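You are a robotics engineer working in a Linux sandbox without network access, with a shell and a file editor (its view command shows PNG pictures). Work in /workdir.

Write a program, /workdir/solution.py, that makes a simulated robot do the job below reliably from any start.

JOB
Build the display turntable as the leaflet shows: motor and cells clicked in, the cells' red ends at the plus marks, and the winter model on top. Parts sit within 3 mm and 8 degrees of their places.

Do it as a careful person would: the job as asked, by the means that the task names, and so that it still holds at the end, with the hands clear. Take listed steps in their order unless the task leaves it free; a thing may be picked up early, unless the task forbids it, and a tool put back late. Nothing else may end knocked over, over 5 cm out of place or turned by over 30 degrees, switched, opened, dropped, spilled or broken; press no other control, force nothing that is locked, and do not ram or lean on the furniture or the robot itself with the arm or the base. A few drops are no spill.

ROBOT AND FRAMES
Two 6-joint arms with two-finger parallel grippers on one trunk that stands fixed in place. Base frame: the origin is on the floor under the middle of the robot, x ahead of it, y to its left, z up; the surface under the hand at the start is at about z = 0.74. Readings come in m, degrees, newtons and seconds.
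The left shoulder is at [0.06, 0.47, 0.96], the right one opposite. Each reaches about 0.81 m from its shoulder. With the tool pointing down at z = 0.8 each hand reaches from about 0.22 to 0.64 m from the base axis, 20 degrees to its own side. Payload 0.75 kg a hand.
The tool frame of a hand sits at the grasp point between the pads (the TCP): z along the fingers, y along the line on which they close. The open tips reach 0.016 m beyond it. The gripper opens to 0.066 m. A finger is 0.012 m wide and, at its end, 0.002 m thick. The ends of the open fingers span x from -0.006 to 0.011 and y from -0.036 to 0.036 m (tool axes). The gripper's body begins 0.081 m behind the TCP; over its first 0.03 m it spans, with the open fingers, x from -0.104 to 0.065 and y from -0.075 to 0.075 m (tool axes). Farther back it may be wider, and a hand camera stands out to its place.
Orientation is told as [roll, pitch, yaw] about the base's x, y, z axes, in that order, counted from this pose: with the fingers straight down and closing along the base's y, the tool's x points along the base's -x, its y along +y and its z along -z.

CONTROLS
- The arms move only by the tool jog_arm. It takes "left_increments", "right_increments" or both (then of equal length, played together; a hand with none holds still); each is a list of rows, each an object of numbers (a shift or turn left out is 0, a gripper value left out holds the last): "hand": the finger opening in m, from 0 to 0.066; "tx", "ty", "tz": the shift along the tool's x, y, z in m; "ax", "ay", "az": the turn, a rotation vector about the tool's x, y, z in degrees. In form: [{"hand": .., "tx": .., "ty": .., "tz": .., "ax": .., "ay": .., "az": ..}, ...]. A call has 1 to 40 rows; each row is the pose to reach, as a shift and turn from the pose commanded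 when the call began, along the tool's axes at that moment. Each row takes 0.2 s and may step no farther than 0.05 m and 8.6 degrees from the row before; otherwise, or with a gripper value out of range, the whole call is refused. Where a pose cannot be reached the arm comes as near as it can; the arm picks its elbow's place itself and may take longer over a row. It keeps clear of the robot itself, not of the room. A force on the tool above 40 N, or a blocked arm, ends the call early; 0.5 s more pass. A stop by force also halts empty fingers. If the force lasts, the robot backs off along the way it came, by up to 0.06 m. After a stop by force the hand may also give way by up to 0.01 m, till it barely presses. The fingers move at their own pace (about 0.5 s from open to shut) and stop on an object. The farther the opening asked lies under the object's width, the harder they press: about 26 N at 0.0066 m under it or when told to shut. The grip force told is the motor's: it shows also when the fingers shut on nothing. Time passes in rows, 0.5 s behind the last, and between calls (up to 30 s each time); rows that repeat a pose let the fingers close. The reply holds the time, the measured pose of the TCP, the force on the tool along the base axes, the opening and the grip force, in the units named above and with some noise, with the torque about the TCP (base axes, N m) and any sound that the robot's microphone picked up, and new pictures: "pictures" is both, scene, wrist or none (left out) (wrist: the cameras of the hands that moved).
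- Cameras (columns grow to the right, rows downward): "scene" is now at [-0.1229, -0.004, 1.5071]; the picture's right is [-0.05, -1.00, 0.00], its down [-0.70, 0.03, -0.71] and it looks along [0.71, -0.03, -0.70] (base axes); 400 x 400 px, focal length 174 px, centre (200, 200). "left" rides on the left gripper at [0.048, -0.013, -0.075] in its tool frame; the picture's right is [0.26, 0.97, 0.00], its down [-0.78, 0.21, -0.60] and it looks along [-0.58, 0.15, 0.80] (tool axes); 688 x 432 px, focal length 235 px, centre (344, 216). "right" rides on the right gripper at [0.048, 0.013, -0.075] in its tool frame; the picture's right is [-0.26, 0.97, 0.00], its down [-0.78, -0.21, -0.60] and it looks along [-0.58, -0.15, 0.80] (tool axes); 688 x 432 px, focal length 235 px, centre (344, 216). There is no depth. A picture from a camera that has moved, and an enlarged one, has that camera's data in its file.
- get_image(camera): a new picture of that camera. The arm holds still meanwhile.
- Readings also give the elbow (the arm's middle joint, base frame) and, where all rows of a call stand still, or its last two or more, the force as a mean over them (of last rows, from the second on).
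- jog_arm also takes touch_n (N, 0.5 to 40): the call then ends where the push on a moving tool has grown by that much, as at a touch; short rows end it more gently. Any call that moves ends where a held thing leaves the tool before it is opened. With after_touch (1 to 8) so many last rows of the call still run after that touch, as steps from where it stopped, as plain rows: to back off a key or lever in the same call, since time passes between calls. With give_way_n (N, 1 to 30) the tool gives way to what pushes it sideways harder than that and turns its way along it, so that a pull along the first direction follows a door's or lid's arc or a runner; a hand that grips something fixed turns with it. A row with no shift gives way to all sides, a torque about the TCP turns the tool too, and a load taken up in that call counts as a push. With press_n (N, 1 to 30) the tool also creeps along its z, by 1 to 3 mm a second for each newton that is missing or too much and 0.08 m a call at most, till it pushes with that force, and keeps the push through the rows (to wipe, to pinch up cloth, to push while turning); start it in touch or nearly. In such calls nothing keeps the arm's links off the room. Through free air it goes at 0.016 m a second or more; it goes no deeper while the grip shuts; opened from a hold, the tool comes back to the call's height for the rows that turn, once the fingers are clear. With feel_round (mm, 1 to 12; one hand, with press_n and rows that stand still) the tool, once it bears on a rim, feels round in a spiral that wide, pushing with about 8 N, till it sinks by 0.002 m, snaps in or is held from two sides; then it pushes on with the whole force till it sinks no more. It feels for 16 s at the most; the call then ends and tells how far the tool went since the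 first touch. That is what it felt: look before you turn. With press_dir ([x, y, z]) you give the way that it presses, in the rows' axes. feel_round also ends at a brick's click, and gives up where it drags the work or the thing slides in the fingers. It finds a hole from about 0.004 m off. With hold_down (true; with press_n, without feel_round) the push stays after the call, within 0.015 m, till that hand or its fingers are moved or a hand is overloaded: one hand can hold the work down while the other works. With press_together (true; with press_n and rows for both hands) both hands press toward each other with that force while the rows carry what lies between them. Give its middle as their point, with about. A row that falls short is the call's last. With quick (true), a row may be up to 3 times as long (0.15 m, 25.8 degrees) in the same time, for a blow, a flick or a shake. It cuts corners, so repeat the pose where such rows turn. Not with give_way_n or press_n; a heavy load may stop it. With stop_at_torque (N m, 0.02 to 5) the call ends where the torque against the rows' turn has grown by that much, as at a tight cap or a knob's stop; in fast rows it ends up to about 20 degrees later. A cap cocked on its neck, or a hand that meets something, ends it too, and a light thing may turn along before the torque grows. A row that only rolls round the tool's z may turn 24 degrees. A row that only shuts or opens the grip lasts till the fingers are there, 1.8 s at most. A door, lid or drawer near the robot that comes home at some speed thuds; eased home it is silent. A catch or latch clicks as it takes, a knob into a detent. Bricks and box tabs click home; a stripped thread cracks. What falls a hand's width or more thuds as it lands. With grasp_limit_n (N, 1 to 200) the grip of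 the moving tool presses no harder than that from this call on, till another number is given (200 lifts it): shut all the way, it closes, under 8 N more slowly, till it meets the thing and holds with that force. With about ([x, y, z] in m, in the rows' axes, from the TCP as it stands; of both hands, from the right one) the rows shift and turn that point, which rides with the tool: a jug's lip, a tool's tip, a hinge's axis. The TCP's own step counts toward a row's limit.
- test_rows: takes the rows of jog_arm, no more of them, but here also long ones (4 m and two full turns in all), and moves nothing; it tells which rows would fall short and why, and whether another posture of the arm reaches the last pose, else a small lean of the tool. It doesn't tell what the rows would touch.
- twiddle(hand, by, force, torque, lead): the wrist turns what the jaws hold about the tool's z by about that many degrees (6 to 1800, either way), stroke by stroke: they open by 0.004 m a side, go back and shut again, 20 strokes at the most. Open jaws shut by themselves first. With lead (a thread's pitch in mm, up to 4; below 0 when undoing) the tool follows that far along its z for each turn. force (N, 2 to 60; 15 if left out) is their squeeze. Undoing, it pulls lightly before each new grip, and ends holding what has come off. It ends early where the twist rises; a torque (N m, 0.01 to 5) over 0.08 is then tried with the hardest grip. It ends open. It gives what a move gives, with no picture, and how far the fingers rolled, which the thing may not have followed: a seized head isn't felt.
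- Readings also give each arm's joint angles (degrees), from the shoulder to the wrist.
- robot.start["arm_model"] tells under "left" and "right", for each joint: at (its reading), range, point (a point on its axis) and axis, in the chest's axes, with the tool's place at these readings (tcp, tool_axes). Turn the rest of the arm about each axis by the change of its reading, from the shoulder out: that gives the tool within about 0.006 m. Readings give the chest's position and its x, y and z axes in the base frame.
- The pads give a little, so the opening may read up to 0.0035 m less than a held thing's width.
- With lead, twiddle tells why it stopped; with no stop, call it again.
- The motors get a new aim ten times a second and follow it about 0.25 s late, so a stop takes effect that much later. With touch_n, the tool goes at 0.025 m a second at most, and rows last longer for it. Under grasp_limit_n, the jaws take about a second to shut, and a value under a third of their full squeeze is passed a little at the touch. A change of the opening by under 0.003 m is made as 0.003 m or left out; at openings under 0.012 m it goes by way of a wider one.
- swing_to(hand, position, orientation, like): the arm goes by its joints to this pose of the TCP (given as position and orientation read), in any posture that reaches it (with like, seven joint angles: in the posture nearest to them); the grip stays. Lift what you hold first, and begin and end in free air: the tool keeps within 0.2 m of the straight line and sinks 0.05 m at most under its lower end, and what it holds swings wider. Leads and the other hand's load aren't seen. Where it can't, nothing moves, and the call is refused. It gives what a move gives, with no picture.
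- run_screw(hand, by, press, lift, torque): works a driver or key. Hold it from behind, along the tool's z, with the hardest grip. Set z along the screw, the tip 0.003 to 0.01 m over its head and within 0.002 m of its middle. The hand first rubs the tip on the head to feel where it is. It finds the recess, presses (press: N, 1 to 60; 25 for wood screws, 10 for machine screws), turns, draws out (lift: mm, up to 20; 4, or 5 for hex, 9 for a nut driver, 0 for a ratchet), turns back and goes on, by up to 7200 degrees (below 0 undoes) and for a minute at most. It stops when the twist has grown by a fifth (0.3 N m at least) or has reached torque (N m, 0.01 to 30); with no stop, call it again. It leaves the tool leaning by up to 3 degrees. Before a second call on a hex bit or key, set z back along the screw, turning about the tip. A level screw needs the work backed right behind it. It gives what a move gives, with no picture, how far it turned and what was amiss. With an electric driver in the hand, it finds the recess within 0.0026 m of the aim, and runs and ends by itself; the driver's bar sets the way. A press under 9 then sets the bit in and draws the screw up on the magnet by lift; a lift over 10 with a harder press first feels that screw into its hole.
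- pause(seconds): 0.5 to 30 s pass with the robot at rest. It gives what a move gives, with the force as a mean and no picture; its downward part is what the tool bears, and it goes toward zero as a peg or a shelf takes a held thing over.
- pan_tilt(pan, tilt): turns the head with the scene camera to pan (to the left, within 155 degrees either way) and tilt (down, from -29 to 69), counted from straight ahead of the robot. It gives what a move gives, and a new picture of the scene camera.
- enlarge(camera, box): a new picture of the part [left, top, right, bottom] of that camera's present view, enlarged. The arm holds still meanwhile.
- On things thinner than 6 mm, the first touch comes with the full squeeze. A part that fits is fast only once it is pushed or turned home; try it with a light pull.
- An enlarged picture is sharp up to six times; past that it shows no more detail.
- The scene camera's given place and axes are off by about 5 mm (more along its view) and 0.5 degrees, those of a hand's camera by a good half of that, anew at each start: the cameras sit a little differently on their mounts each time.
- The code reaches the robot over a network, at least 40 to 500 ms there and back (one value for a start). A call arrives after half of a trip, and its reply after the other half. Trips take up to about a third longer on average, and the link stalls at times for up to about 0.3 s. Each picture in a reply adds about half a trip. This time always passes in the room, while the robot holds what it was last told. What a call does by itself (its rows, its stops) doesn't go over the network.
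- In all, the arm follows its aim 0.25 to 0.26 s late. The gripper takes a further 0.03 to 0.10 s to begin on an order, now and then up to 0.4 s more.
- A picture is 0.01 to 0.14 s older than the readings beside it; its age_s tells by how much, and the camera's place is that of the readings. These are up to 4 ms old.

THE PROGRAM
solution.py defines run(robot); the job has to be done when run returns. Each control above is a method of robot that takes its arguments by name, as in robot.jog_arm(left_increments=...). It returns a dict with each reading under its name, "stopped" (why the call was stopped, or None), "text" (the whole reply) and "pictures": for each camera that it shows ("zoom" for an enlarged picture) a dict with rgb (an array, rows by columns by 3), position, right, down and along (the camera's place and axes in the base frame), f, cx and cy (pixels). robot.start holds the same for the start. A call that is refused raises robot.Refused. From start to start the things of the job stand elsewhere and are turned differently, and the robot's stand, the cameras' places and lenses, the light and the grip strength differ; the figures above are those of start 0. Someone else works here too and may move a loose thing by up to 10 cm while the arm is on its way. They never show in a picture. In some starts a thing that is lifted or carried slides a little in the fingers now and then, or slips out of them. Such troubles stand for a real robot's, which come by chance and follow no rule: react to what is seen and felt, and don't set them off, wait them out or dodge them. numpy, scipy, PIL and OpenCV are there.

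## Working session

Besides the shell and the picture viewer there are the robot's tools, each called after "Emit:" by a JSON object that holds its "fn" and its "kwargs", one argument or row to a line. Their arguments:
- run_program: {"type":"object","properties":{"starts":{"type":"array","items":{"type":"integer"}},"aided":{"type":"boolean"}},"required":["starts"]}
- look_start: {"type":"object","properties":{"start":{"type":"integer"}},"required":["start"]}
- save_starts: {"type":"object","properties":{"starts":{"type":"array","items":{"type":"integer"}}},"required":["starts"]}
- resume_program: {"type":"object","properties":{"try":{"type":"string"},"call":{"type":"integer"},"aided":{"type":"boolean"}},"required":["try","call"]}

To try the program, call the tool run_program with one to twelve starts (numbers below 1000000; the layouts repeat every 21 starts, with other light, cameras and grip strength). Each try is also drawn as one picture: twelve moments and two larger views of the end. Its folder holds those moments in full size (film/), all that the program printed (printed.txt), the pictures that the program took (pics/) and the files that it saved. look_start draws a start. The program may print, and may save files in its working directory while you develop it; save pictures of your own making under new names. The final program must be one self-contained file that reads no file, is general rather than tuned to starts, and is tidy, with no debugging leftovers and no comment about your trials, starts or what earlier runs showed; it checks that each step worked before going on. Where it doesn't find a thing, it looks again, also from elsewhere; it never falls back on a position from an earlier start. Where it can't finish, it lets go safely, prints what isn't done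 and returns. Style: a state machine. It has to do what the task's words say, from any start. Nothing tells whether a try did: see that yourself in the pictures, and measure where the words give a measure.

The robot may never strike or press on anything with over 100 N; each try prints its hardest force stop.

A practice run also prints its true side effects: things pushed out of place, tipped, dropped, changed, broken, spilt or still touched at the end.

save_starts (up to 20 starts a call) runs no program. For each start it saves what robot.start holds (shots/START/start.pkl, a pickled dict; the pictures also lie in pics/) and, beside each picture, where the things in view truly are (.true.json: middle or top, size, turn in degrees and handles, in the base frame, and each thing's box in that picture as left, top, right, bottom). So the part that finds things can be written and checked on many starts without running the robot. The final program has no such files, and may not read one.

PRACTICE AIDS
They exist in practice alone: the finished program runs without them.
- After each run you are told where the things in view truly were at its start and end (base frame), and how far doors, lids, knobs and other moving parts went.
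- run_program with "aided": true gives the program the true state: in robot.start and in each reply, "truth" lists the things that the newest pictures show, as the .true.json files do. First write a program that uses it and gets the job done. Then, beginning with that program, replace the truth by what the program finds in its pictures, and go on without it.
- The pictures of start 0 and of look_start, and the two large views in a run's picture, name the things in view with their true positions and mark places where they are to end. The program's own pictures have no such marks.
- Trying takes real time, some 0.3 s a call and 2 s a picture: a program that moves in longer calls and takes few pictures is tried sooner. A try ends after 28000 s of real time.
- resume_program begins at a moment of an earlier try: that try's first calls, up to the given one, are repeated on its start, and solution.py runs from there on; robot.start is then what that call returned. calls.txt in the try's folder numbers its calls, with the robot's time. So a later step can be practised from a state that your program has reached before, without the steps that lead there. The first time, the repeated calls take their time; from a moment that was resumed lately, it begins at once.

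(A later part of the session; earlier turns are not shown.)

```bash
cd /workdir; ls; ls runs | tail -20; wc -l src/*.py; ls runs/038_start618 | head -50; cat runs/038_start618/dev.txt | head -120
```

```text
dev
pics
runs
shots
solution.py
src
start0
036_start602
036_start603
036_start604
036_start605
036_start606
036_start607
036_start609
036_start610
036_start611
037_start612
037_start613
037_start614
037_start615
037_start616
037_start617
037_start618
037_start619
037_start620
037_start629
038_start618
   107 src/a_geometry.py
   160 src/b_shapes.py
   275 src/c_vision.py
    89 src/c_vision2.py
   337 src/d_arm.py
   239 src/e_parts.py
   186 src/f_survey.py
   106 src/g_plan.py
   712 src/h_builder.py
  2211 total
calls.txt
dev.txt
film
film.png
log.pkl
o001_12_survey.jpg
o002_42_loosecell.jpg
o003_44_loosecell.jpg
o004_64_loosecell.jpg
o005_67_loosecell.jpg
o006_89_loosecell.jpg
o007_91_loosecell.jpg
o008_113_loosecell.jpg
o009_116_loosecell.jpg
o010_139_loosecell.jpg
o011_141_loosecell.jpg
o012_164_loosecell.jpg
o013_166_loosecell.jpg
o014_187_loosecell.jpg
o015_189_loosecell.jpg
o016_208_loosecell.jpg
o017_210_loosecell.jpg
o018_232_loosecell.jpg
o019_235_loosecell.jpg
pics
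printed.txt
solution.py
state111.pkl
state137.pkl
state162.pkl
state185.pkl
state206.pkl
state230.pkl
state40.pkl
state62.pkl
state87.pkl
v001_12_survey.pkl
v002_42_loosecell.pkl
v003_44_loosecell.pkl
v004_64_loosecell.pkl
v005_67_loosecell.pkl
v006_89_loosecell.pkl
v007_91_loosecell.pkl
v008_113_loosecell.pkl
v009_116_loosecell.pkl
v010_139_loosecell.pkl
v011_141_loosecell.pkl
v012_164_loosecell.pkl
v013_166_loosecell.pkl
v014_187_loosecell.pkl
   3 SURVEY t=214/1
  12     platter 1.00 model 0.95 large gear 0.96 cell 1.00 cell 0.95 roller 0.96 roller 0.96 roller 0.80 small gear 0.83 motor 0.92
  12 CALIBRATE t=214/18
  21     base right 0.96 699 mm[9.06 -7.58 5.07] deg[1.2 -1.3 -3.2] 
  23     base right 0.98 707 mm[-2.90 1.69 -0.44] deg[0.4 0.4 0.2] 
  25     base right 0.98 814 mm[0.49 1.60 0.33] deg[0.2 0.1 0.0] 
  27     base right 0.94 766 mm[-0.08 0.16 -0.11] deg[0.0 -0.0 0.0] 
  29     base right 0.99 544 mm[0.39 0.02 0.29] deg[0.0 -0.1 0.0] 
  32     base left 0.98 659 mm[9.57 -0.42 -2.29] deg[-0.9 2.3 1.4] 
  34     base left 0.96 655 mm[-1.72 -0.38 -0.12] deg[-0.0 0.1 -0.0] 
  36     base left 0.97 730 mm[0.14 0.37 -0.22] deg[0.2 0.0 0.0] 
  38     base left 0.94 646 mm[0.28 -0.19 0.24] deg[0.0 -0.1 0.1] 
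  40     base left 0.98 472 mm[0.20 -0.41 -0.00] deg[-0.1 -0.0 -0.1] 
  40     [ 1.16  0.04 -0.01 -1.8  -0.95 -1.05 -0.87  0.01  0.28  0.64  1.39 -3.27] table 740.3 [  5.27 -17.61   0.27]
  40 FETCH t=310/80 cell left spot [0.34 0.21 0.74] cost 0.8 pitch 0 [341.1 208.1 747.3 | 0.0 0.0 -43.2]
  42     loose cell 0.98 0.97 0.99 mm[2.61 2.37 -0.30] deg[-0.0 -0.0 -1.6] z 6.7 tilt 0
  44     loose cell 0.97 0.98 0.98 mm[0.05 -0.21 0.11] deg[-0.0 -0.0 0.0] z 6.8 tilt 0
  48     sink mm[-0.78 -0.71 7.02] deg[0.6 0.3 0.2] F [-1.  -0.1  1.9] | 3
  50     sink mm[-0.64 0.31 0.55] deg[0.9 0.1 -0.3] F [-0.1  0.3  1.4] | 2
  52 SET_DOWN t=330/94
  59     sink mm[0.20 0.08 -0.10] deg[0.3 -0.2 0.1] F [-3.7  2.6 16.9] | 6
  62 FETCH t=344/109 cell left spot [0.34 0.21 0.74] cost 0.8 pitch 0 [340.0 210.0 747.3 | 0.0 0.0 -45.0]
  64     loose cell 0.97 0.97 1.00 mm[-1.73 -1.56 -0.53] deg[-0.0 -0.0 0.4] z 6.5 tilt 0
  67     loose cell 0.99 0.98 1.00 mm[-0.38 -0.11 0.33] deg[-0.0 -0.0 0.1] z 6.8 tilt 0
  71     sink mm[0.15 0.30 7.48] deg[-0.1 1.3 0.1] F [-2.   0.4  0.8] | 3
  73     sink mm[-0.54 0.40 0.98] deg[-0.0 1.4 0.1] F [-1.3  0.5  2.4] | 2
  75 SET_DOWN t=363/123
  84     sink mm[1.41 -1.45 -0.27] deg[-0.4 -0.6 0.0] F [-2.7  3.5 17.4] | 8
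  87 FETCH t=379/139 cell left spot [0.34 0.21 0.74] cost 0.8 pitch 0 [340.0 210.0 747.3 | 0.0 0.0 -45.0]
  89     loose cell 0.98 0.98 0.99 mm[3.39 -2.21 -0.37] deg[-0.0 -0.0 0.2] z 6.7 tilt 0
  91     loose cell 0.97 0.99 0.99 mm[0.01 -0.19 -0.04] deg[0.0 0.0 0.0] z 6.6 tilt 0
  94     sink mm[0.76 -0.22 7.73] deg[-0.6 -0.7 -0.1] F [-1.6  1.2  1.3] | 2
  98     sink mm[-0.58 0.03 0.42] deg[-0.6 -0.3 -0.5] F [-1.2  0.8  1. ] | 4
 100 SET_DOWN t=398/152
 108     sink mm[0.07 -0.07 -0.71] deg[-0.1 0.3 -0.2] F [-2.5  2.6 16.3] | 7
 111 FETCH t=413/166 cell left spot [0.34 0.21 0.74] cost 0.8 pitch 0 [340.0 210.0 747.3 | 0.0 0.0 -45.0]
 113     loose cell 0.98 0.97 0.99 mm[0.72 0.27 -0.63] deg[0.0 0.0 -0.0] z 6.4 tilt 0
 116     loose cell 0.97 0.97 0.97 mm[0.05 -0.05 0.39] deg[-0.0 -0.0 0.0] z 6.8 tilt 0
 121     sink mm[1.51 -0.43 7.39] deg[0.9 0.3 -0.1] F [-0.9  0.6  0.6] | 4
 124     sink mm[0.15 -0.75 0.08] deg[0.8 0.7 0.0] F [-1.5  0.6  2. ] | 3
 126 SET_DOWN t=435/180
 134     sink mm[0.17 0.28 -0.15] deg[-0.1 -0.2 0.0] F [-3.6  4.4 16. ] | 7
 137 FETCH t=449/194 cell left spot [0.34 0.21 0.74] cost 0.8 pitch 0 [340.0 210.0 747.3 | 0.0 0.0 -45.0]
 139     loose cell 0.98 0.99 0.99 mm[0.68 0.84 -0.43] deg[0.0 0.0 0.1] z 6.6 tilt 0
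 141     loose cell 0.97 0.98 0.98 mm[0.23 -0.18 0.25] deg[-0.0 -0.0 -0.0] z 6.8 tilt 0
 145     sink mm[-0.16 -0.52 7.02] deg[0.6 0.3 -0.1] F [-0.1  0.1  1.8] | 3
 150     sink mm[0.01 0.21 -0.67] deg[0.7 0.2 0.0] F [-0.7  0.8  4.7] | 5
 152 SET_DOWN t=471/210
 159     sink mm[0.51 0.63 -0.22] deg[-0.0 0.2 -0.1] F [-3.4  3.3 20.1] | 6
 162 FETCH t=484/224 cell left spot [0.34 0.21 0.74] cost 0.8 pitch 0 [340.0 210.0 747.3 | 0.0 0.0 -45.0]
 164     loose cell 0.99 0.98 0.98 mm[0.90 1.02 -0.51] deg[-0.0 -0.0 0.0] z 6.5 tilt 0
 166     loose cell 0.99 0.99 1.00 mm[-0.26 -0.10 0.17] deg[-0.0 -0.0 0.0] z 6.7 tilt 0
 170     sink mm[-0.96 0.87 6.59] deg[0.7 0.3 -0.2] F [-1.2  0.7  2.2] | 3
 172     sink mm[-0.08 0.45 0.59] deg[0.6 0.1 -0.0] F [-1.3  1.1  1.9] | 2
 174 SET_DOWN t=502/237
 182     sink mm[0.93 0.14 -0.76] deg[-0.0 -0.1 0.0] F [-3.4  2.5 16.7] | 7
 185 FETCH t=517/251 cell left spot [0.34 0.21 0.74] cost 0.8 pitch 0 [340.0 210.0 747.3 | 0.0 0.0 -45.0]
 187     loose cell 0.96 0.97 0.99 mm[1.32 0.29 -0.30] deg[-0.0 -0.0 0.2] z 6.7 tilt 0
 189     loose cell 0.98 0.98 0.98 mm[-0.06 -0.07 0.12] deg[-0.0 -0.0 0.1] z 6.8 tilt 0
 192     sink mm[-0.26 -0.11 6.41] deg[0.4 0.5 -0.1] F [0.  0.2 2.2] | 2
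 194     sink mm[-0.82 0.59 -0.68] deg[0.6 0.6 -0.1] F [-2.3  3.2  4.7] | 2
 196 SET_DOWN t=534/264
 203     sink mm[-0.70 0.54 -0.22] deg[-0.4 0.6 -0.1] F [-4.5  4.1 15.9] | 6
 206 FETCH t=547/278 cell left spot [0.34 0.21 0.74] cost 0.8 pitch 0 [340.0 210.0 747.3 | 0.0 0.0 -45.0]
 208     loose cell 0.97 0.95 0.98 mm[-0.24 1.03 -0.37] deg[-0.0 -0.0 0.0] z 6.7 tilt 0
 210     loose cell 0.98 0.99 0.99 mm[0.08 -0.23 0.12] deg[-0.0 -0.0 0.1] z 6.8 tilt 0
 213     sink mm[-0.87 1.51 7.09] deg[1.2 1.0 -0.1] F [-0.7  1.6  1.9] | 2
 216     sink mm[-0.73 1.64 -0.31] deg[1.2 1.0 -0.1] F [-0.9  0.6  3.1] | 3
 219 SET_DOWN t=566/292
 227     sink mm[0.47 -0.63 -0.35] deg[0.0 0.1 -0.0] F [-4.4  4.2 17. ] | 7
 230 FETCH t=581/307 cell left spot [0.34 0.21 0.74] cost 0.8 pitch 0 [340.0 210.0 747.3 | 0.0 0.0 -45.0]
 232     loose cell 0.97 0.98 0.99 mm[1.01 0.09 -0.52] deg[0.0 0.0 0.1] z 6.5 tilt 0
 235     loose cell 0.97 0.99 0.98 mm[-0.13 -0.13 0.13] deg[0.0 0.0 0.0] z 6.6 tilt 0
 238     sink mm[0.51 -0.65 7.10] deg[0.2 0.5 -0.4] F [ 0.  -1.4  2.4] | 2
 240     sink mm[0.44 -0.62 -0.40] deg[0.2 0.5 -0.4] F [-0.2  0.6  2.5] | 2
 242 SET_DOWN t=599/322
 250     sink mm[-0.98 1.11 -0.69] deg[-0.0 0.3 -0.1] F [-3.6  3.6 20.5] | 7
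 253 END by cap
 254 END done 0 real 339
```

```bash
cd /workdir; cat src/h_builder.py
```

```text
# ---------------------------------------------------------------- the state machine

class State(enum.Enum):
    """Each state is the Builder's method of that name, which gives the next; a Trouble leads to RECOVER."""
    SURVEY = enum.auto()     # -> CALIBRATE, CHOOSE
    CALIBRATE = enum.auto()  # -> CHOOSE, SURVEY
    CHOOSE = enum.auto()     # -> FETCH, SEARCH, INSPECT, DONE
    SEARCH = enum.auto()     # -> CHOOSE
    FETCH = enum.auto()      # -> GRASP, PRESS, CHOOSE
    GRASP = enum.auto()      # -> CARRY, SET_DOWN, DRAG, GRASP, FETCH
    DRAG = enum.auto()       # -> CHOOSE
    SET_DOWN = enum.auto()   # -> CHOOSE
    CARRY = enum.auto()      # -> LINE_UP
    LINE_UP = enum.auto()    # -> SEAT, LINE_UP, CARRY
    SEAT = enum.auto()       # -> PRESS, LINE_UP
    PRESS = enum.auto()      # -> CHECK
    CHECK = enum.auto()      # -> CHOOSE
    INSPECT = enum.auto()    # -> CHOOSE
    RECOVER = enum.auto()    # -> SURVEY, SET_DOWN, CHECK
    GIVE_UP = enum.auto()    # -> DONE
    DONE = enum.auto()


@dataclass
class Job:
    """A thing to be taken to its step's seat or, without a step, to a spot on the table."""
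    thing: Thing
    plan: Plan
    step: Step = None
    spot: np.ndarray = None
    tipped: float = 0.
    gripped: bool = False
    seat: np.ndarray = None
    goal: np.ndarray = None
    aside: np.ndarray = None
    tries: int = 0
    rescues: int = 0
    misses: list = field(default_factory=list)

    @property
    def arm(self):
        return self.plan.arm

    @property
    def kind(self):
        return self.thing.kind

    def count_try(self):
        self.tries += 1
        if self.tries > 40:
            raise Trouble(f'no headway is made with the {self.kind.name}')


def spot_poses(thing, place, tipped=0):
    """The ways in which a thing may be set down at a place; the base keeps its direction."""
    yaws = [heading(thing.pose[:3, 0])] if thing.kind is BASE else np.radians(range(0, 360, 15))
    return [flat(*place, yaw) @ thing.kind.stance(each) for yaw in yaws for each in {tipped, -tipped}]


def first(options):
    return next(filter(None, options), None)


def grid(xs, ys, height):
    return np.array([(x, y, height) for x in xs for y in ys])


class Builder:
    """The state machine, and what it knows of the things."""

    def __init__(self, robot):
        self.robot = robot
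        self.left, self.right = self.arms = [Arm(robot, side) for side in ('left', 'right')]
        self.calibration = Calibration(self.arms, .74)
        self.correction, self.base_in_scene, self.calibrated = np.zeros(3), None, False
        self.loose, self.clutter, self.doubted = [], 0., []
        self.done, self.clicked, self.job = [], [], None
        self.inspected = False

    def run(self):
        """Goes from state to state; gives up after too many attempts with the same number of parts in place."""
        state, attempts = State.SURVEY, [0] * (len(STEPS) + 1)
        while state is not State.DONE:
            attempts[len(self.done)] += state in (State.SURVEY, State.CHOOSE, State.RECOVER)
            if max(attempts) > 45:
                state = State.GIVE_UP
            try:
                state = getattr(self, state.name.lower())()
            except (Trouble, self.robot.Refused, *BAD_DATA) as trouble:
                print(f'{state.name.lower()}: {trouble}')
                state = State.DONE if state is State.GIVE_UP else State.RECOVER

    # What is known

    @property
    def table(self):
        return self.calibration.table

    @property
    def base(self):
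        return self.calibration.base

    @property
    def to_do(self):
        return [step for step in STEPS if step not in self.done]

    def seated(self, base, but=None):
        return [Thing(step.kind, base @ step.seat) for step in self.done if step is not but]

    @property
    def things(self):
        return self.loose + self.seated(self.base) + [Thing(BASE, self.base)]

    def relief(self, without=()):
        things = [thing for thing in self.things if thing not in without and thing.kind not in without]
        return Relief(things, self.clutter, self.table)

    def explain_clutter(self, thing):
        """An unknown thing where the hands have now found a part was that part."""
        there = norm(table_points(self.table) - thing.middle) < thing.kind.radius + .035
        self.clutter = self.clutter * ~(there & np.isclose(self.clutter, UNKNOWN))

    def clear_above(self, pose):
        """The hand's pose, raised till the fingers can open and shut over the things there."""
        cloud = np.concatenate([finger_cloud(gap) for gap in np.linspace(0, OPEN, 7)])
        return shifted(pose, Z * max(9 * MM - Relief(self.things, 0., self.table).room(carry(pose, cloud), 6), 0))

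    def carried(self, arm):
        job = self.job
        return [Thing(job.kind, arm.pose @ arm.held)] if job and job.gripped and job.arm is arm else []

    def grounds(self, pose):
        """The heights on which a thing at this place may lie."""
        gap = apart(pose, self.base) - BASE.radius
        return self.table + np.array([0] * int(gap > -.008) + [8, 16, 24, 32, 40] * int(gap < .008)) * MM

    def agrees(self, surveyed, distance):
        """Whether the survey has the base about where the hands saw it last."""
        return norm(difference(self.base, surveyed) / spread(8, distance / MM)) < 1

    def align_survey(self, surveyed):
        """Shifts all that the survey has found, so that its base is where the hands see it."""
        shift = difference(self.base, surveyed)[3:]
        self.correction = self.correction + shift
        for thing in self.loose:
            thing.pose = shifted(thing.pose, shift)
        self.clutter = ndimage.shift(self.clutter, (-shift[1] / MM, shift[0] / MM), order=0, mode='nearest')
        return State.CHOOSE

    # Moving about

    def park(self, arm):
        pose = frame((.28, .5 * arm.sign, 1.03), TOOL_DOWN)
        if norm(arm.pose[:3, 3] - pose[:3, 3]) > .04:
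            self.cross(arm, pose)

    def travel(self, arm, pose, gap=None):
        self.park(self.right if arm is self.left else self.left)
        self.cross(arm, pose, gap)

    def cross(self, arm, pose, gap=None):
        """Up, across over everything on the way, and down to the pose."""
        relief, cloud = self.relief(), hand_cloud(OPEN)
        for thing in self.carried(arm):
            corners = carry(arm.held, thing.kind.shape.corners)
            cloud = np.r_[cloud, corners, (corners + arm.held[:3, 3]) / 2]
        way = [arm.pose_at(joints) for joints in [arm.joints] + arm.line(pose)]
        level = min(max(each[2, 3] - relief.room(carry(each, cloud), 18) for each in way) + .018, self.table + .17)
        arm.rise(level)
        above = arm.over(pose, level)
        if above is not None:
            arm.move(above, gap)
        arm.move(pose, gap, .03 if above is None else .01)

    def tour(self, arm, target, outlooks):
        """Takes the hand to each outlook on the target that it reaches: a turn, a distance short of it, a height."""
        outward = unit((target - arm.shoulder) * (1, 1, 0))
        relief, cloud = self.relief(), hand_cloud(OPEN)
        for swing, back, height in outlooks:
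            back = max(back, (target - arm.shoulder) @ outward - .64)
            swing = np.clip(swing, -50, 50) if back > .09 else swing
            facing = turn(Z * (heading(outward) + swing * DEG)) @ TOOL_DOWN
            for lean in range(0, 33, 4):
                pose = frame(target + Z * height - outward * back, turn(np.cross(outward, Z) * lean * DEG) @ facing)
                reached = arm.stretch(pose) < .585 and arm.solve(pose) is not None
                if reached and relief.room(carry(pose, cloud), 18) > .015:
                    self.travel(arm, pose, OPEN)
                    yield
                    break

    def let_go(self, arm):
        arm.load = 0.
        arm.relax()
        arm.grip(np.clip(arm.gap + 8 * MM, 16 * MM, OPEN))
        self.job.gripped, arm.held = False, np.eye(4)
        arm.rise(arm.pose[2, 3] + .045)

    def abandon_job(self):
        """Lowers what is still in the hand till it bears, and lets go of it."""
        job = self.job
        if job.gripped and job.arm.gap > 3 * MM and job.kind is not BASE:
            pose = self.carried(job.arm)[0].pose
            with contextlib.suppress(Trouble):
                job.arm.sink(shifted(pose, Z * (self.table - pose[2, 3])), 3 * MM, 5 * MM, np.inf)
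        self.let_go(job.arm)
        self.job = None

    # Looking with the hands

    def sight_base(self, arm, unchecked=()):
        """The base as this hand sees it, or the platter on it; the sight also feeds the calibration.

        The parts of the unchecked steps are expected in their seats, but not relied on."""
        if COVER in unchecked:
            return self.base
        view, covered = arm.look(), COVER in self.done
        shape, lift = (PLATTER.shape, COVER.seat) if covered else (BASE.shape, np.eye(4))

        def backdrop(base):
            others = self.seated(base, but=COVER) + [Thing(step.kind, base @ step.seat) for step in unchecked]
            return Drawing(view, [thing.body for thing in others + self.carried(arm) + [Thing(BASE, base)] * covered])

        def match(base, radius, yaws=(0,)):
            pose = search(backdrop(base), shape, [base @ twist @ lift for twist in turns(Z, yaws)], radius).pose
            for _ in range(2):
                sighting = fit(backdrop(pose @ inverse(lift)), shape, pose, pose, spread(5, 15))
                pose = sighting.pose
            pose = COVER.kind.aligned(pose, base) @ inverse(lift) if covered else pose
            return replace(sighting, pose=pose, score=sighting.score * (sighting.count > 80))

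        best = match(self.base, .012)
        if best.score < .78:
            moved = match(self.base, .06)
            level = flat(*moved.pose[:2, 3], self.base[2, 3], heading(self.base[:3, 0]))
            turned = moved if covered else match(level, .008, range(0, 360, 5))
            best = best_of([best, moved, turned])
        if best.score < .6:
            raise Trouble('the base is not where it was')
        if not self.calibration.update(arm, view, best) and best.score > .68:
            self.calibration.base_moved(best.pose)
            self.calibration.update(arm, view, best)
        return arm.camera(arm.joints) @ inverse(view.pose) @ best.pose

    def look_round_base(self, arm):
        outlooks = (0, .06, .11), (80, .03, .1), (-80, .03, .1), (160, 0, .11), (0, .14, .09)
        for _ in self.tour(arm, self.base[:3, 3], outlooks):
            self.sight_base(arm)

    def sight_fingers(self, arm):
        """Finds the fingers' ends in the hand's own view, and with them how its camera is mounted."""
        for yaw in (0, -50, 50):
            self.travel(arm, frame((.3, .35 * arm.sign, .96), turn(Z * yaw * DEG) @ TOOL_DOWN), OPEN)
            view, shape = arm.look(), fingertips_shape(arm.gap)
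            view.screens = []
            backdrop, expected = Drawing(view, []), view.pose @ arm.grip_in_camera
            guesses = [shifted(expected, view.pose[:3, 2] * depth * MM) for depth in range(-12, 13, 4)]
            guesses = [search(backdrop, shape, [guess], .012, level=False).pose for guess in guesses]
            sighting = best_of(fit(backdrop, shape, guess, expected, spread(.1, 4)) for guess in guesses)
            if sighting.score > .85:
                arm.grip_in_camera = inverse(view.pose) @ sighting.pose
                arm.mount = TIPS @ inverse(arm.grip_in_camera)
                return
        raise Trouble(f'the {arm.side} fingers are not seen')

    @staticmethod
    def close_view(arm, thing, margin):
        """A view enlarged on a thing, so far that it and a margin round it just fit."""
        distance = norm(thing.middle - arm.camera(arm.joints)[:3, 3])
        return arm.look(thing.middle, np.clip(.85 * distance / (thing.kind.radius + margin), 1, 2.2))

    def sight_loose(self, arm, thing, radius):
        """The pose of a thing within the radius of where it was seen: flat on the ground, if that fits."""
        kind = thing.kind
        if kind is BASE:
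            return self.sight_base(arm)
        view = self.close_view(arm, thing, radius + .01)
        backdrop = Drawing(view, [other.body for other in self.seated(self.base) + [Thing(BASE, self.base)]])
        places = [np.r_[thing.middle[:2], ground] for ground in self.grounds(thing.pose)]
        guesses = [flat(*places[0], heading(thing.pose[:3, 0])) @ kind.stance(), thing.pose]
        propped = self.relief(without=[thing]).free(thing.middle[None])[0] < kind.radius + .012
        best = Sighting(thing.pose, 0.)
        for guess in guesses[:1 + (norm(difference(*guesses) / spread(3, 2)) > 1)]:
            swings = range(-36, 37, 12) if radius > .01 and not kind.round_from_above(guess) else (0,)
            poses = [nudged(guess, np.r_[Z * swing * DEG, 0, 0, 0]) for swing in swings]
            sighting = kind.locate(backdrop, poses, radius, propped)
            best = sighting if sighting.score > best.score + .06 else best
        for place in places:
            if best.score < kind.plain:
                sighting = kind.recognise(backdrop, place, max(radius, .012), propped)
                best = sighting if sighting.score > best.score + .06 else best
        if best.score < kind.faint:
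            self.doubted.append(Thing(kind, thing.pose))
            raise Trouble(f'the {kind.name} is not where it was seen')
        return kind.aligned(best.pose, thing.pose)

    def sight_held(self, arm):
        """Measures how the part sits between the fingers, where it can only slide along the pads or turn on them."""
        thing = self.carried(arm)[0]
        view = self.close_view(arm, thing, .02)
        view.pose = inverse(arm.grip_in_camera)
        backdrop = Drawing(view, [])

        def likelihood(sighting):
            return sighting.score - norm(difference(sighting.pose, arm.held) / spread(200, 50))

        best = thing.kind.fit(backdrop, arm.held, spread([.3, .5, .3], [3, .1, 2]))
        for slide, tip in ((0, 0), (4, 0), (-4, 0), (0, 12), (0, -12), (8, 0), (-8, 0), (0, 24), (0, -24)):
            start = shifted(frame(rotation=turn(Y * tip * DEG)) @ arm.held, X * slide * MM)
            sighting = thing.kind.fit(backdrop, start, spread([.3, 5, .3], [3, .1, 2]))
            best = sighting if likelihood(sighting) > likelihood(best) + .04 else best
            if best.score > thing.kind.plain:
                break
        if best.score < thing.kind.faint:
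            raise Trouble(f'the {thing.kind.name} is not seen in the hand')
        arm.held = best.pose

    def check_grip(self):
        job = self.job
        if abs(job.arm.gap / MM - (job.plan.grip.hold.width - 1.3)) > 3.5 + 4 * (job.kind is MODEL):
            raise Trouble(f'the {job.kind.name} is not in the fingers')

    def sits(self, arm, step, base):
< truncated lines 325-403 >
...se laid on its side."""
        relief = self.relief(without=[thing])
        lift = plan_move(self.arms, thing, relief)
        places = list(itertools.islice(self.free_spots(thing, lift.arm, way), 30)) if lift else []
        fallen = thing.kind is MOTOR and thing.pose[2, 2] < .5
        for tipped, place in itertools.product((24, 90) if fallen else (0,), places):
            plan = plan_move(self.arms, thing, relief, spot_poses(thing, place, tipped))
            if plan:
                return Job(thing, plan, spot=place, tipped=tipped)
        return None

    def clearing_job(self, thing):
        """Moves away a neighbour that keeps the hand from the thing."""
        for other in sorted(self.loose, key=lambda other: apart(other.pose, thing.pose) - other.kind.radius)[:5]:
            lift = other is not thing and plan_move(self.arms, thing, self.relief(without=[thing, other]))
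            if lift:
                return self.staging_job(other, (thing.middle, carry(lift.pick, -Z * .15)))
        return None

    def targets(self):
        job = self.job
        if job.step:
            return [self.base @ seat for seat in job.step.seats]
        return spot_poses(job.thing, job.spot, job.tipped)

    def handiest(self, targets):
        """The index of the target to which the hand brings the part most easily, as it holds it now."""
        arm = self.job.arm
        poses = [target @ inverse(arm.held) for target in targets]
        upright = np.argsort([pose[2, 2] for pose in poses])
        relief = self.relief()
        for lift in (0, 3 * MM, 10 * MM):
            _, index = easiest(arm, [poses[index] for index in upright], arm.gap + 8 * MM, relief, Z * lift)
            if index is not None:
                return upright[index]
        raise Trouble(f'the {self.job.kind.name} cannot be put in place as it is held')

    # The states

    def survey(self):
        """Finds all things with the scene camera, the arms out of the way."""
        for arm in self.arms:
            self.park(arm)
        survey = Survey(mosaic(self.robot, self.table, self.correction), self.table, self.doubted)
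        self.loose, self.clutter = survey.take_stock(self.done), survey.clutter()
        base = survey.base and survey.base.pose
        platter = next((thing for thing in self.loose if thing.kind is PLATTER), None)
        if base is None and platter and self.calibrated:
            felt = survey.view.project(carry(platter.pose, Z * .021))
            platter.pose = frame(survey.view.on_level(felt, (self.base @ STEPS[-1].seat)[2, 3]) - Z * .021)
            if COVER in self.done:
                self.loose.remove(platter)
                base = shifted(self.base, (platter.pose - self.base)[:3, 3] * (1, 1, 0))
            elif apart(platter.pose, self.base) < BASE.radius:
                base = self.base
        if base is None:
            raise Trouble('the base is not found')
        earlier, self.base_in_scene = self.base_in_scene, shifted(base, -self.correction)
        if self.calibrated and (self.agrees(base, .012) or apart(earlier, self.base_in_scene) < 3 * MM):
            return self.align_survey(base)
        self.calibration.base_moved(base)
        return State.CALIBRATE

    def calibrate(self):
        """Both hands look at the base from all sides.  If the survey had it elsewhere, that is repeated."""
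        surveyed = self.base
        if not self.calibrated:
            for arm in self.arms:
                self.sight_fingers(arm)
            self.calibration = Calibration(self.arms, self.table)
            self.calibration.base_moved(surveyed)
        for arm in self.arms[::-1]:
            self.look_round_base(arm)
        self.calibrated = True
        return self.align_survey(surveyed) if self.agrees(surveyed, .02) else State.SURVEY

    def choose(self):
        """Picks the next job: the leaflet's next step, or what has to be moved for it."""
        self.job, self.left.clicked, self.right.clicked = None, False, False
        if not self.to_do:
            return State.DONE
        step = self.to_do[0]
        things = [thing for thing in self.loose if thing.kind is step.kind]
        if step is COVER and not self.inspected:
            return State.INSPECT
        if not things:
            return State.SEARCH
        if COVER not in self.done and self.awkwardness(self.base[:3, 3]) > .035:
            self.job = self.base_job()
        self.job = self.job or self.step_job(step, things)
        if not self.job:
            raise Trouble(f'the {step.kind.name} cannot be taken where it lies')
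        return State.FETCH

    def search(self):
        """Looks with the hands for a part that the scene camera does not show: in its seat, then all over the table."""
        step = self.to_do[0]
        if not step.clicks and not self.not_in_place(self.right, [step]):
            self.done.append(step)
            return State.CHOOSE
        targets = [self.base[:3, 3], *grid((.32, .55), (.4, .13), self.table)]
        targets += list(grid((.32, .55), (-.13, -.4), self.table))
        for target, arm in zip(targets, [self.left] * 5 + [self.right] * 4):
            for _ in self.tour(arm, target, ((0, .06, .19), (160, -.04, .19))):
                survey = Survey(from_above(arm.look(), self.table), self.table, self.doubted)
                survey.base = Thing(BASE, self.base)
                survey.known.append(survey.base.body)
                survey.explain(self.loose + self.seated(self.base), 4)
                found = survey.find(step.kind, 1)
                if found:
                    self.loose += found
                    self.explain_clutter(found[0])
                    return State.CHOOSE
        raise Trouble(f'no {step.kind.name} is found')

    def fetch(self):
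        """Brings the hand over the thing, looks at it, and plans the grip anew."""
        job = self.job
        arm, thing, expected = job.arm, job.thing, job.thing.pose
        job.count_try()
        self.travel(arm, shifted(self.clear_above(job.plan.pick), Z * .03), OPEN)
        thing.pose = self.sight_loose(arm, thing, .025)
        for step in self.to_do:
            if step.kind is job.kind and apart(self.base @ step.seat, thing.pose) < .008 and \
                    self.sits(arm, step, self.sight_base(arm, [step])):
                self.loose.remove(thing)
                job.step, arm.clicked = step, False
                return State.PRESS
        near = norm(difference(thing.pose, expected) / spread(15, 12)) < 1
        if not near:
            self.explain_clutter(thing)
        offset = (expected - thing.pose)[:3, 3] * (1, 1, 0) * near
        relief = self.relief(without=[BASE if job.kind is BASE else thing])
        plan = plan_move([arm], thing, relief, self.targets(), job.step is not None, offset)
        if not plan and not near:
            return State.CHOOSE
        job.plan = plan or replace(job.plan, pick=thing.pose @ inverse(expected) @ job.plan.pick)
        if norm(difference(job.plan.pick, arm.pose)[:3]) > 20 * DEG:
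            self.travel(arm, shifted(self.clear_above(job.plan.pick), Z * .005))
        return State.GRASP

    def grasp(self):
        """Looks once more from just over the thing, takes it, and checks the opening."""
        job = self.job
        arm, thing, grip = job.arm, job.thing, job.plan.grip
        job.count_try()
        arm.settle(self.clear_above(job.plan.pick), 2 * MM, 3 * MM)
        expected, thing.pose = thing.pose, self.sight_loose(arm, thing, .008)
        pick = job.plan.pick = thing.pose @ inverse(expected) @ job.plan.pick
        change = norm(difference(thing.pose, expected) / spread(8, 4))
        if change > 1:
            return State.FETCH if change > 2.5 else State.GRASP
        arm.grip(grip.hold.opening)
        arm.sink(pick, -7 * MM, 6 * MM)
        if arm.sink(pick) > 3.5 * MM:
            raise Trouble(f'the fingers do not get down round the {job.kind.name}')
        arm.settle(pick, 1.5 * MM, 1.8 * MM)
        arm.grip(0.)
        self.check_grip()
        planned = inverse(grip.pose)
        arm.held = nudged(planned, difference(inverse(arm.pose) @ pick @ planned, planned) * (0, 1, 0, 1, 0, 1))
        job.gripped, job.tries, arm.load, arm.clicked = True, 0, job.kind.weight, False
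        if job.kind is BASE:
            return State.DRAG
        self.loose.remove(thing)
        arm.rise(arm.pose[2, 3] + .015)
        self.check_grip()
        return State.CARRY if job.step else State.SET_DOWN

    def drag(self):
        """Slides the base by its spindle."""
        job, start = self.job, self.job.arm.pose
        job.arm.move(shifted(start, (job.spot - self.base[:3, 3]) * (1, 1, 0)), stride=.01)
        self.calibration.base_moved(shifted(self.base, (job.arm.pose - start)[:3, 3]))
        self.let_go(job.arm)
        for arm in sorted(self.arms, key=lambda arm: arm is not job.arm):
            self.look_round_base(arm)
        return State.CHOOSE

    def set_down(self):
        """Puts the part on its spot on the table."""
        job, targets = self.job, self.targets()
        arm, goal = job.arm, targets[self.handiest(targets)]
        self.travel(arm, shifted(goal, Z * .015) @ inverse(arm.held))
        self.check_grip()
        if arm.sink(goal, 6 * MM, guided=4 * MM) > 8 * MM:
            raise Trouble(f'something is under the {job.kind.name}')
        self.let_go(arm)
        self.loose.append(Thing(job.kind, goal))
        return State.CHOOSE

    def carry(self):
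        """Brings the part over its seat."""
        job = self.job
        job.seat = job.step.seats[self.handiest(self.targets())]
        self.travel(job.arm, shifted(self.base @ job.seat, Z * (job.step.entry + .01)) @ inverse(job.arm.held))
        return State.LINE_UP

    def line_up(self):
        """Sees the part and the base together and sets the goal; after misses it lies on a spiral round the seat."""
        job, arm = self.job, self.job.arm
        job.count_try()
        self.check_grip()
        self.sight_held(arm)
        seat = (self.base if job.step is COVER else self.sight_base(arm)) @ job.seat
        # A part that bore too high or too low lies farther along the camera's ray than it seems, or less far.
        ray, count = seat[:3, 3] + Z * job.step.entry - arm.camera(arm.joints)[:3, 3], len(job.misses)
        lengths = [miss for miss in job.misses if -2 * MM < miss < 3.5 * MM]
        aside = .8 * MM * max(count - 2, 0) ** .5 * turn(Z * count * 137.5 * DEG) @ X
        job.aside = aside + ray / ray[2] * (np.mean(lengths) if lengths else 0)
        job.goal = shifted(seat, job.aside)
        hover = shifted(job.goal, Z * (job.step.entry + 6 * MM))
        miss = norm(arm.miss(hover) / spread(4, 7))
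        if miss > 2.5:
            return State.CARRY
        arm.settle(hover, 2 * MM)
        return State.LINE_UP if miss > 1 else State.SEAT

    def seat(self):
        """Lowers the part into its seat; if it bears too early, lifts it for another try."""
        job, arm, step = self.job, self.job.arm, self.job.step
        height = arm.sink(job.goal, 4 * MM, guided=step.guided)
        if height > step.guided and not arm.clicked:
            job.misses.append(height + job.aside[2] - step.entry)
            arm.nudge(shifted(job.goal, Z * (step.entry + 6 * MM)), MM)
            if len(job.misses) > 10:
                raise Trouble(f'the {job.kind.name} does not go into its seat')
            return State.LINE_UP
        if step.clicks:
            arm.press(22)
        self.let_go(arm)
        return State.PRESS

    def press(self):
        """Presses on a part that is to click with the fingers' ends, harder each time, till it does."""
        job, arm, step = self.job, self.job.arm, self.job.step
        for force in (27, 36, 46) if step.clicks else ():
            if arm.clicked:
                break
            seat = self.sight_base(arm, [step]) @ step.seat
            top, facing = carry(seat, Z * step.kind.shape.corners[:, 2].max()), arm.pose[:3, :3]
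            upright = frame(top, turn(between(facing[:, 2], -Z)) @ facing)
            goal = upright if arm.stretch(upright) < .593 else frame(top, facing)
            arm.move(shifted(goal, Z * .015), 5 * MM, .01)
            if arm.sink(goal, 6 * MM, guided=6 * MM) < 9 * MM:
                arm.press(force)
            arm.rise(top[2] + .04)
        return State.CHECK

    def check(self):
        """A click shows that a part is home; any other has to be seen in its seat."""
        arm, step = self.job.arm, self.job.step
        arm.rise(self.clear_above(arm.pose)[2, 3])
        arm.grip(OPEN)
        if step.clicks and arm.clicked:
            self.clicked.append(step)
        elif not self.sits(arm, step, self.sight_base(arm, [step])) and self.not_in_place(arm, [step]):
            return self.take_back([step])
        self.done.append(step)
        return State.CHOOSE

    def inspect(self):
        """Looks at all that lies loose in the base before the platter covers it."""
        amiss = self.not_in_place(self.right, [step for step in self.done if step not in self.clicked])
        self.inspected = not amiss
        return self.take_back(amiss)

    def take_back(self, steps):
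        """The parts of these steps are not in place; they are first looked for at their seats."""
        for step in steps:
            print(f'the {step.kind.name} does not sit in its seat')
            self.loose.append(Thing(step.kind, self.base @ step.seat))
        self.done = [step for step in self.done if step not in steps]
        return State.CHOOSE

    def recover(self):
        """Puts down what is still in the hand, then looks at the table anew."""
        job = self.job
        if job:
            job.arm.wait()
            if job.step and job.step.clicks and job.arm.clicked:
                self.let_go(job.arm)
                return State.CHECK
            if not job.gripped:
                job.arm.failed_picks.append(job.plan.pick)
            elif job.arm.gap > 3 * MM and job.kind is not BASE and job.rescues < 3:
                job.spot = next(itertools.islice(self.free_spots(job.thing, job.arm), 2 * job.rescues, None), None)
                job.step, job.rescues = None, job.rescues + 1
                if job.spot is not None:
                    return State.SET_DOWN
            self.abandon_job()
        return State.SURVEY

    def give_up(self):
        """Tells what is left to do, and lets go."""
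        print('Not done:', ', '.join(step.kind.name for step in self.to_do))
        if self.job:
            self.abandon_job()
        return State.DONE


def run(robot):
    builder = Builder(robot)
    builder.run()
    for step in builder.done:
        if step.clicks and step not in builder.clicked:
            print(f'The {step.kind.name} is in its seat, but was not heard to click.')
    for arm in builder.arms:
        with contextlib.suppress(Trouble, robot.Refused):
            builder.park(arm)
```

```bash
cd /workdir; sed -n 320,412p src/h_builder.py; cat src/g_plan.py
```

```text
        job = self.job
        if abs(job.arm.gap / MM - (job.plan.grip.hold.width - 1.3)) > 3.5 + 4 * (job.kind is MODEL):
            raise Trouble(f'the {job.kind.name} is not in the fingers')

    def sits(self, arm, step, base):
        """Whether the hand's camera sees the step's part in its seat."""
        kind, thing = step.kind, Thing(step.kind, base @ step.seat)
        view = self.close_view(arm, thing, .02)
        backdrop = Drawing(view, [other.body for other in self.seated(base, but=step) + [Thing(BASE, base)]])
        if kind is PLATTER:
            sighting, room = kind.fit(backdrop, kind.search(backdrop, [thing.pose], .012)[0], spread(3, 5)), 3.5 * MM
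        else:
            sighting, room = kind.fit(backdrop, thing.pose, spread([.3, .3, 4], [3, 3, .3])), 2.2 * MM
        miss = difference(kind.aligned(sighting.pose, thing.pose), thing.pose)
        tilt = norm(miss[:2]) * kind.radius
        seen = sighting.score > kind.faint and sighting.count >= 40
        return seen and norm(miss[3:]) < room and tilt < 3 * MM and abs(miss[2]) < 5 * DEG

    def not_in_place(self, arm, steps):
        """Those of the steps whose parts are not seen in their seats from any side."""
        outlooks = [(swing, .01, .085 + .045 * (COVER in self.done)) for swing in (0, 90, -90, 160)]
        for _ in self.tour(arm, self.base[:3, 3], outlooks):
            base = self.sight_base(arm, steps)
            steps = [step for step in steps if not self.sits(arm, step, base)]
            if not steps:
                break
        return steps

    # Choosing what to do

    def awkwardness(self, places):
        """How far a base there stands beyond where both arms work on it with upright hands."""
        left, right = (norm((places - arm.shoulder)[..., :2]) for arm in self.arms)
        return np.maximum(left - .505, right - .575)

    def base_job(self):
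        """Slides the base within easy reach, after clearing its way of small parts."""
        base, start = Thing(BASE, self.base), self.base[:3, 3]
        small = [thing for thing in self.loose if thing.kind in SMALL and apart(thing.pose, base.pose) > BASE.radius]
        relief = self.relief(without=(BASE, *SMALL))
        places = grid(np.arange(.28, .5, .005), np.arange(-.1, .16, .005), self.table)
        passage = np.min([relief.free(start + share * (places - start)) for share in np.linspace(.1, 1, 10)], 0)
        room = relief.free(places) - BASE.radius
        passable = (passage > min(BASE.radius + .01, relief.free(start[None])[0] - .002)) & (room > .008)
        berths = [min(BASE.radius + thing.kind.radius + .014, norm((thing.middle - start)[:2]) - MM) for thing in small]
        in_way = [off_way(thing.middle, start, places) < berth for thing, berth in zip(small, berths)]
        cost = np.maximum(self.awkwardness(places), 0) + .012 * np.sum(in_way, 0) + .1 * np.maximum(.03 - room, 0)
        best = np.argmin(np.where(passable, cost, np.inf))
        if not passable[best] or self.awkwardness(places[best]) > self.awkwardness(start) - .02:
            return None
        for thing, blocks in zip(small, in_way):
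            if blocks[best]:
                return self.staging_job(thing, (start, places[best]))
        plan = plan_move(self.arms, base, relief, spot_poses(base, places[best]))
        return plan and Job(base, plan, spot=places[best])

    def step_job(self, step, things):
        """Seats the handiest of the things; failing that brings one nearer, or clears the way to one."""
        seats, jobs = [self.base @ seat for seat in step.seats], []
        for thing in things:
            plan = plan_move(self.arms, thing, self.relief(without=[thing]), seats, seating=True)
            jobs += [Job(thing, plan, step)] if plan else []
        if jobs:
            return min(jobs, key=lambda job: job.plan.cost)
        things = sorted(things, key=lambda thing: norm(thing.middle - self.left.shoulder))
        return first(make(thing) for make in (self.staging_job, self.clearing_job) for thing in things)

    def free_spots(self, thing, arm, way=None):
        """Free spots on the table beside a way, first those near the thing, this arm and the one that is to seat it."""
        places = grid(np.arange(.26, .6, .01), np.arange(-.5, .5, .01), self.table)
        room = self.relief(without=[thing]).free(places)
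        room = np.minimum(room, off_way(places, *(way or [self.base[:3, 3]] * 2)) - BASE.radius - .01)
        seater = self.left if thing.kind in SMALL else self.right
        own, other = (norm((places - each.shoulder)[:, :2]) for each in (arm, seater))
        cost = 4 * np.maximum(np.abs(other - .43) - .1, 0) + 6 * np.maximum(own - .62, 0)
        cost += norm((places - thing.middle)[:, :2]) + 3 * np.maximum(thing.kind.radius + .04 - room, 0)
        cost[room < thing.kind.radius + .018] = np.inf
        while np.isfinite(cost.min()):
            place = places[cost.argmin()]
            yield place
            cost[norm(places - place) < .035] = np.inf

    def staging_job(self, thing, way=None):
        """Takes a thing to a free spot.  A fallen motor is turned to settle on its foot, else laid on its side."""
        relief = self.relief(without=[thing])
        lift = plan_move(self.arms, thing, relief)
        places = list(itertools.islice(self.free_spots(thing, lift.arm, way), 30)) if lift else []
        fallen = thing.kind is MOTOR and thing.pose[2, 2] < .5
        for tipped, place in itertools.product((24, 90) if fallen else (0,), places):
            plan = plan_move(self.arms, thing, relief, spot_poses(thing, place, tipped))
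            if plan:
                return Job(thing, plan, spot=place, tipped=tipped)
        return None


# ---------------------------------------------------------------- planning

def finger_cloud(gap):
    """Points on the outside of the fingers in the grip frame."""
    points = []
    for back in (0, 3, 6, 10, 15, 21, 28, 36, 45, 60, 76):
        low, high = -5 - .355 * back, 5 + min(.2 * back, 11)
        for x, share in zip(np.linspace(low, high, 5 + back // 6), np.linspace(0, 1, 5 + back // 6)):
            points += [(x, side * (gap / MM / 2 + y), -back) for side in (1, -1)
                       for y in (.1 * back, 1.5 + (.28 + .17 * share) * back)]
    return np.array(points) * MM


def hand_cloud(gap):
    """The fingers' points, and more that lie a little outside the hand's body."""
    points = []
    for (low, high), half, back in (((-38, 22), 62, 70), ((25, 70), 36, 74), ((-110, 64), 77, 88)):
        points += [(x, y, -back) for x in np.linspace(low, high, 8) for y in np.linspace(-half, half, 9)]
    return np.r_[finger_cloud(gap), np.array(points) * MM]


class Relief:
    """The heights of what stands on the table, widened by several margins (in millimetres)."""

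    def __init__(self, things, clutter, table):
        self.table = table
        self.tops = np.maximum(heights([thing.body for thing in things], table, CORNER, EXTENT)[0], clutter)
        self.tops[-1], self.tops[:, -1] = .3, .3  # Anything may stand beyond the surveyed part of the table.
        self.widened = {margin: table + cv2.dilate(self.tops, disc(margin)) for margin in (1, 3, 6)}
        self.widened[18] = table + cv2.dilate(self.tops, np.ones((37, 37)))
        self.distances = cv2.distanceTransform((self.tops < 2 * MM).astype(np.uint8), cv2.DIST_L2, 5) * MM

    @staticmethod
    def at(layer, points):
        pixels = np.round((points[:, :2] - CORNER) * (1, -1) / MM).astype(int)
        columns, rows = np.clip(pixels, 0, np.array(EXTENT) - 1).T
        return layer[rows, columns]

    def room(self, points, margin):
        """How far the lowest of the points is above what lies under it."""
        return (points[:, 2] - self.at(self.widened[margin], points)).min()

    def tightness(self, points):
        """A cost for how near the points come to anything."""
        costs = {6: 0, 3: 1.5, 1: 5}
        return next((cost for margin, cost in costs.items() if self.room(points, margin) > .5 * MM), np.inf)

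    def free(self, places):
        """The distance from each place to the nearest thing."""
        return self.at(self.distances, places)


def off_way(places, start, end):
    """The level distances of places from the straight way between two others."""
    way, places = (end - start)[..., :2], (places - start)[..., :2]
    share = np.clip((places * way).sum(-1) / np.maximum(norm(way) ** 2, 1e-9), 0, 1)
    return norm(places - share[..., None] * way)


def easiest(arm, poses, gap, relief, offset=0., limit=np.inf):
    """Of these poses of the hand the one that the arm takes with the most ease and room: its cost and index."""
    cloud, best = hand_cloud(gap), (limit, None)
    for stretch, index in sorted((arm.stretch(pose), index) for index, pose in enumerate(poses)):
        pose, cost = poses[index], (max(stretch - .55, 0) / .025) ** 2 + max(.3 - stretch, 0) / .025
        if stretch > .593 or cost >= best[0]:
            continue
        cost += relief.tightness(carry(pose, cloud) + offset)
        cost += 4 * sum(norm(difference(pose, failed) / spread(14, 12)) < 1 for failed in arm.failed_picks)
        joints = arm.solve(pose) if cost < best[0] else None
        if joints is not None and arm.solve(shifted(pose, Z * .05), joints) is not None:
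            spare = np.minimum(joints - arm.limits[:, 0], arm.limits[:, 1] - joints)
            cost += abs(joints[5]) / 5 + abs(joints[3]) / (45 * DEG) + max(3 - joints[4] / (15 * DEG), 0)
            cost += np.maximum(1 - spare / (12 * DEG), 0).sum() * 3
            if cost < best[0] and spare.min() > .6 * DEG:
                best = cost, index
    return best if best[1] is not None else (np.inf, None)


@dataclass
class Plan:
    """How one arm takes a thing to one of its targets."""
    cost: float
    arm: Arm
    grip: Grip
    pick: np.ndarray


def plan_move(arms, thing, relief, targets=(), seating=False, offset=0.):
    """The cheapest plan that takes the thing up and, if there are targets, to one of them; or None."""
    best, sunken = None, relief.table - carry(thing.pose, thing.kind.shape.corners)[:, 2].min()
    for grip, arm in itertools.product(thing.kind.grips, arms):
        limit = (best.cost if best else np.inf) - grip.cost
        if limit <= 0:
            break
        if seating and abs(grip.pitch) > grip.hold.lean:
            continue
        picks = [thing.pose @ twin @ grip.pose for twin in grip.twins]
        cost, index = easiest(arm, picks, grip.hold.opening, relief, offset + Z * max(sunken, 0), limit)
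        if targets and cost < limit:
            places = [target @ grip.pose for target in targets]
            cost += easiest(arm, places, (grip.hold.width + 7) * MM, relief, 0., limit - cost)[0]
        if cost < limit:
            best = Plan(grip.cost + cost, arm, grip, picks[index])
    return best
```

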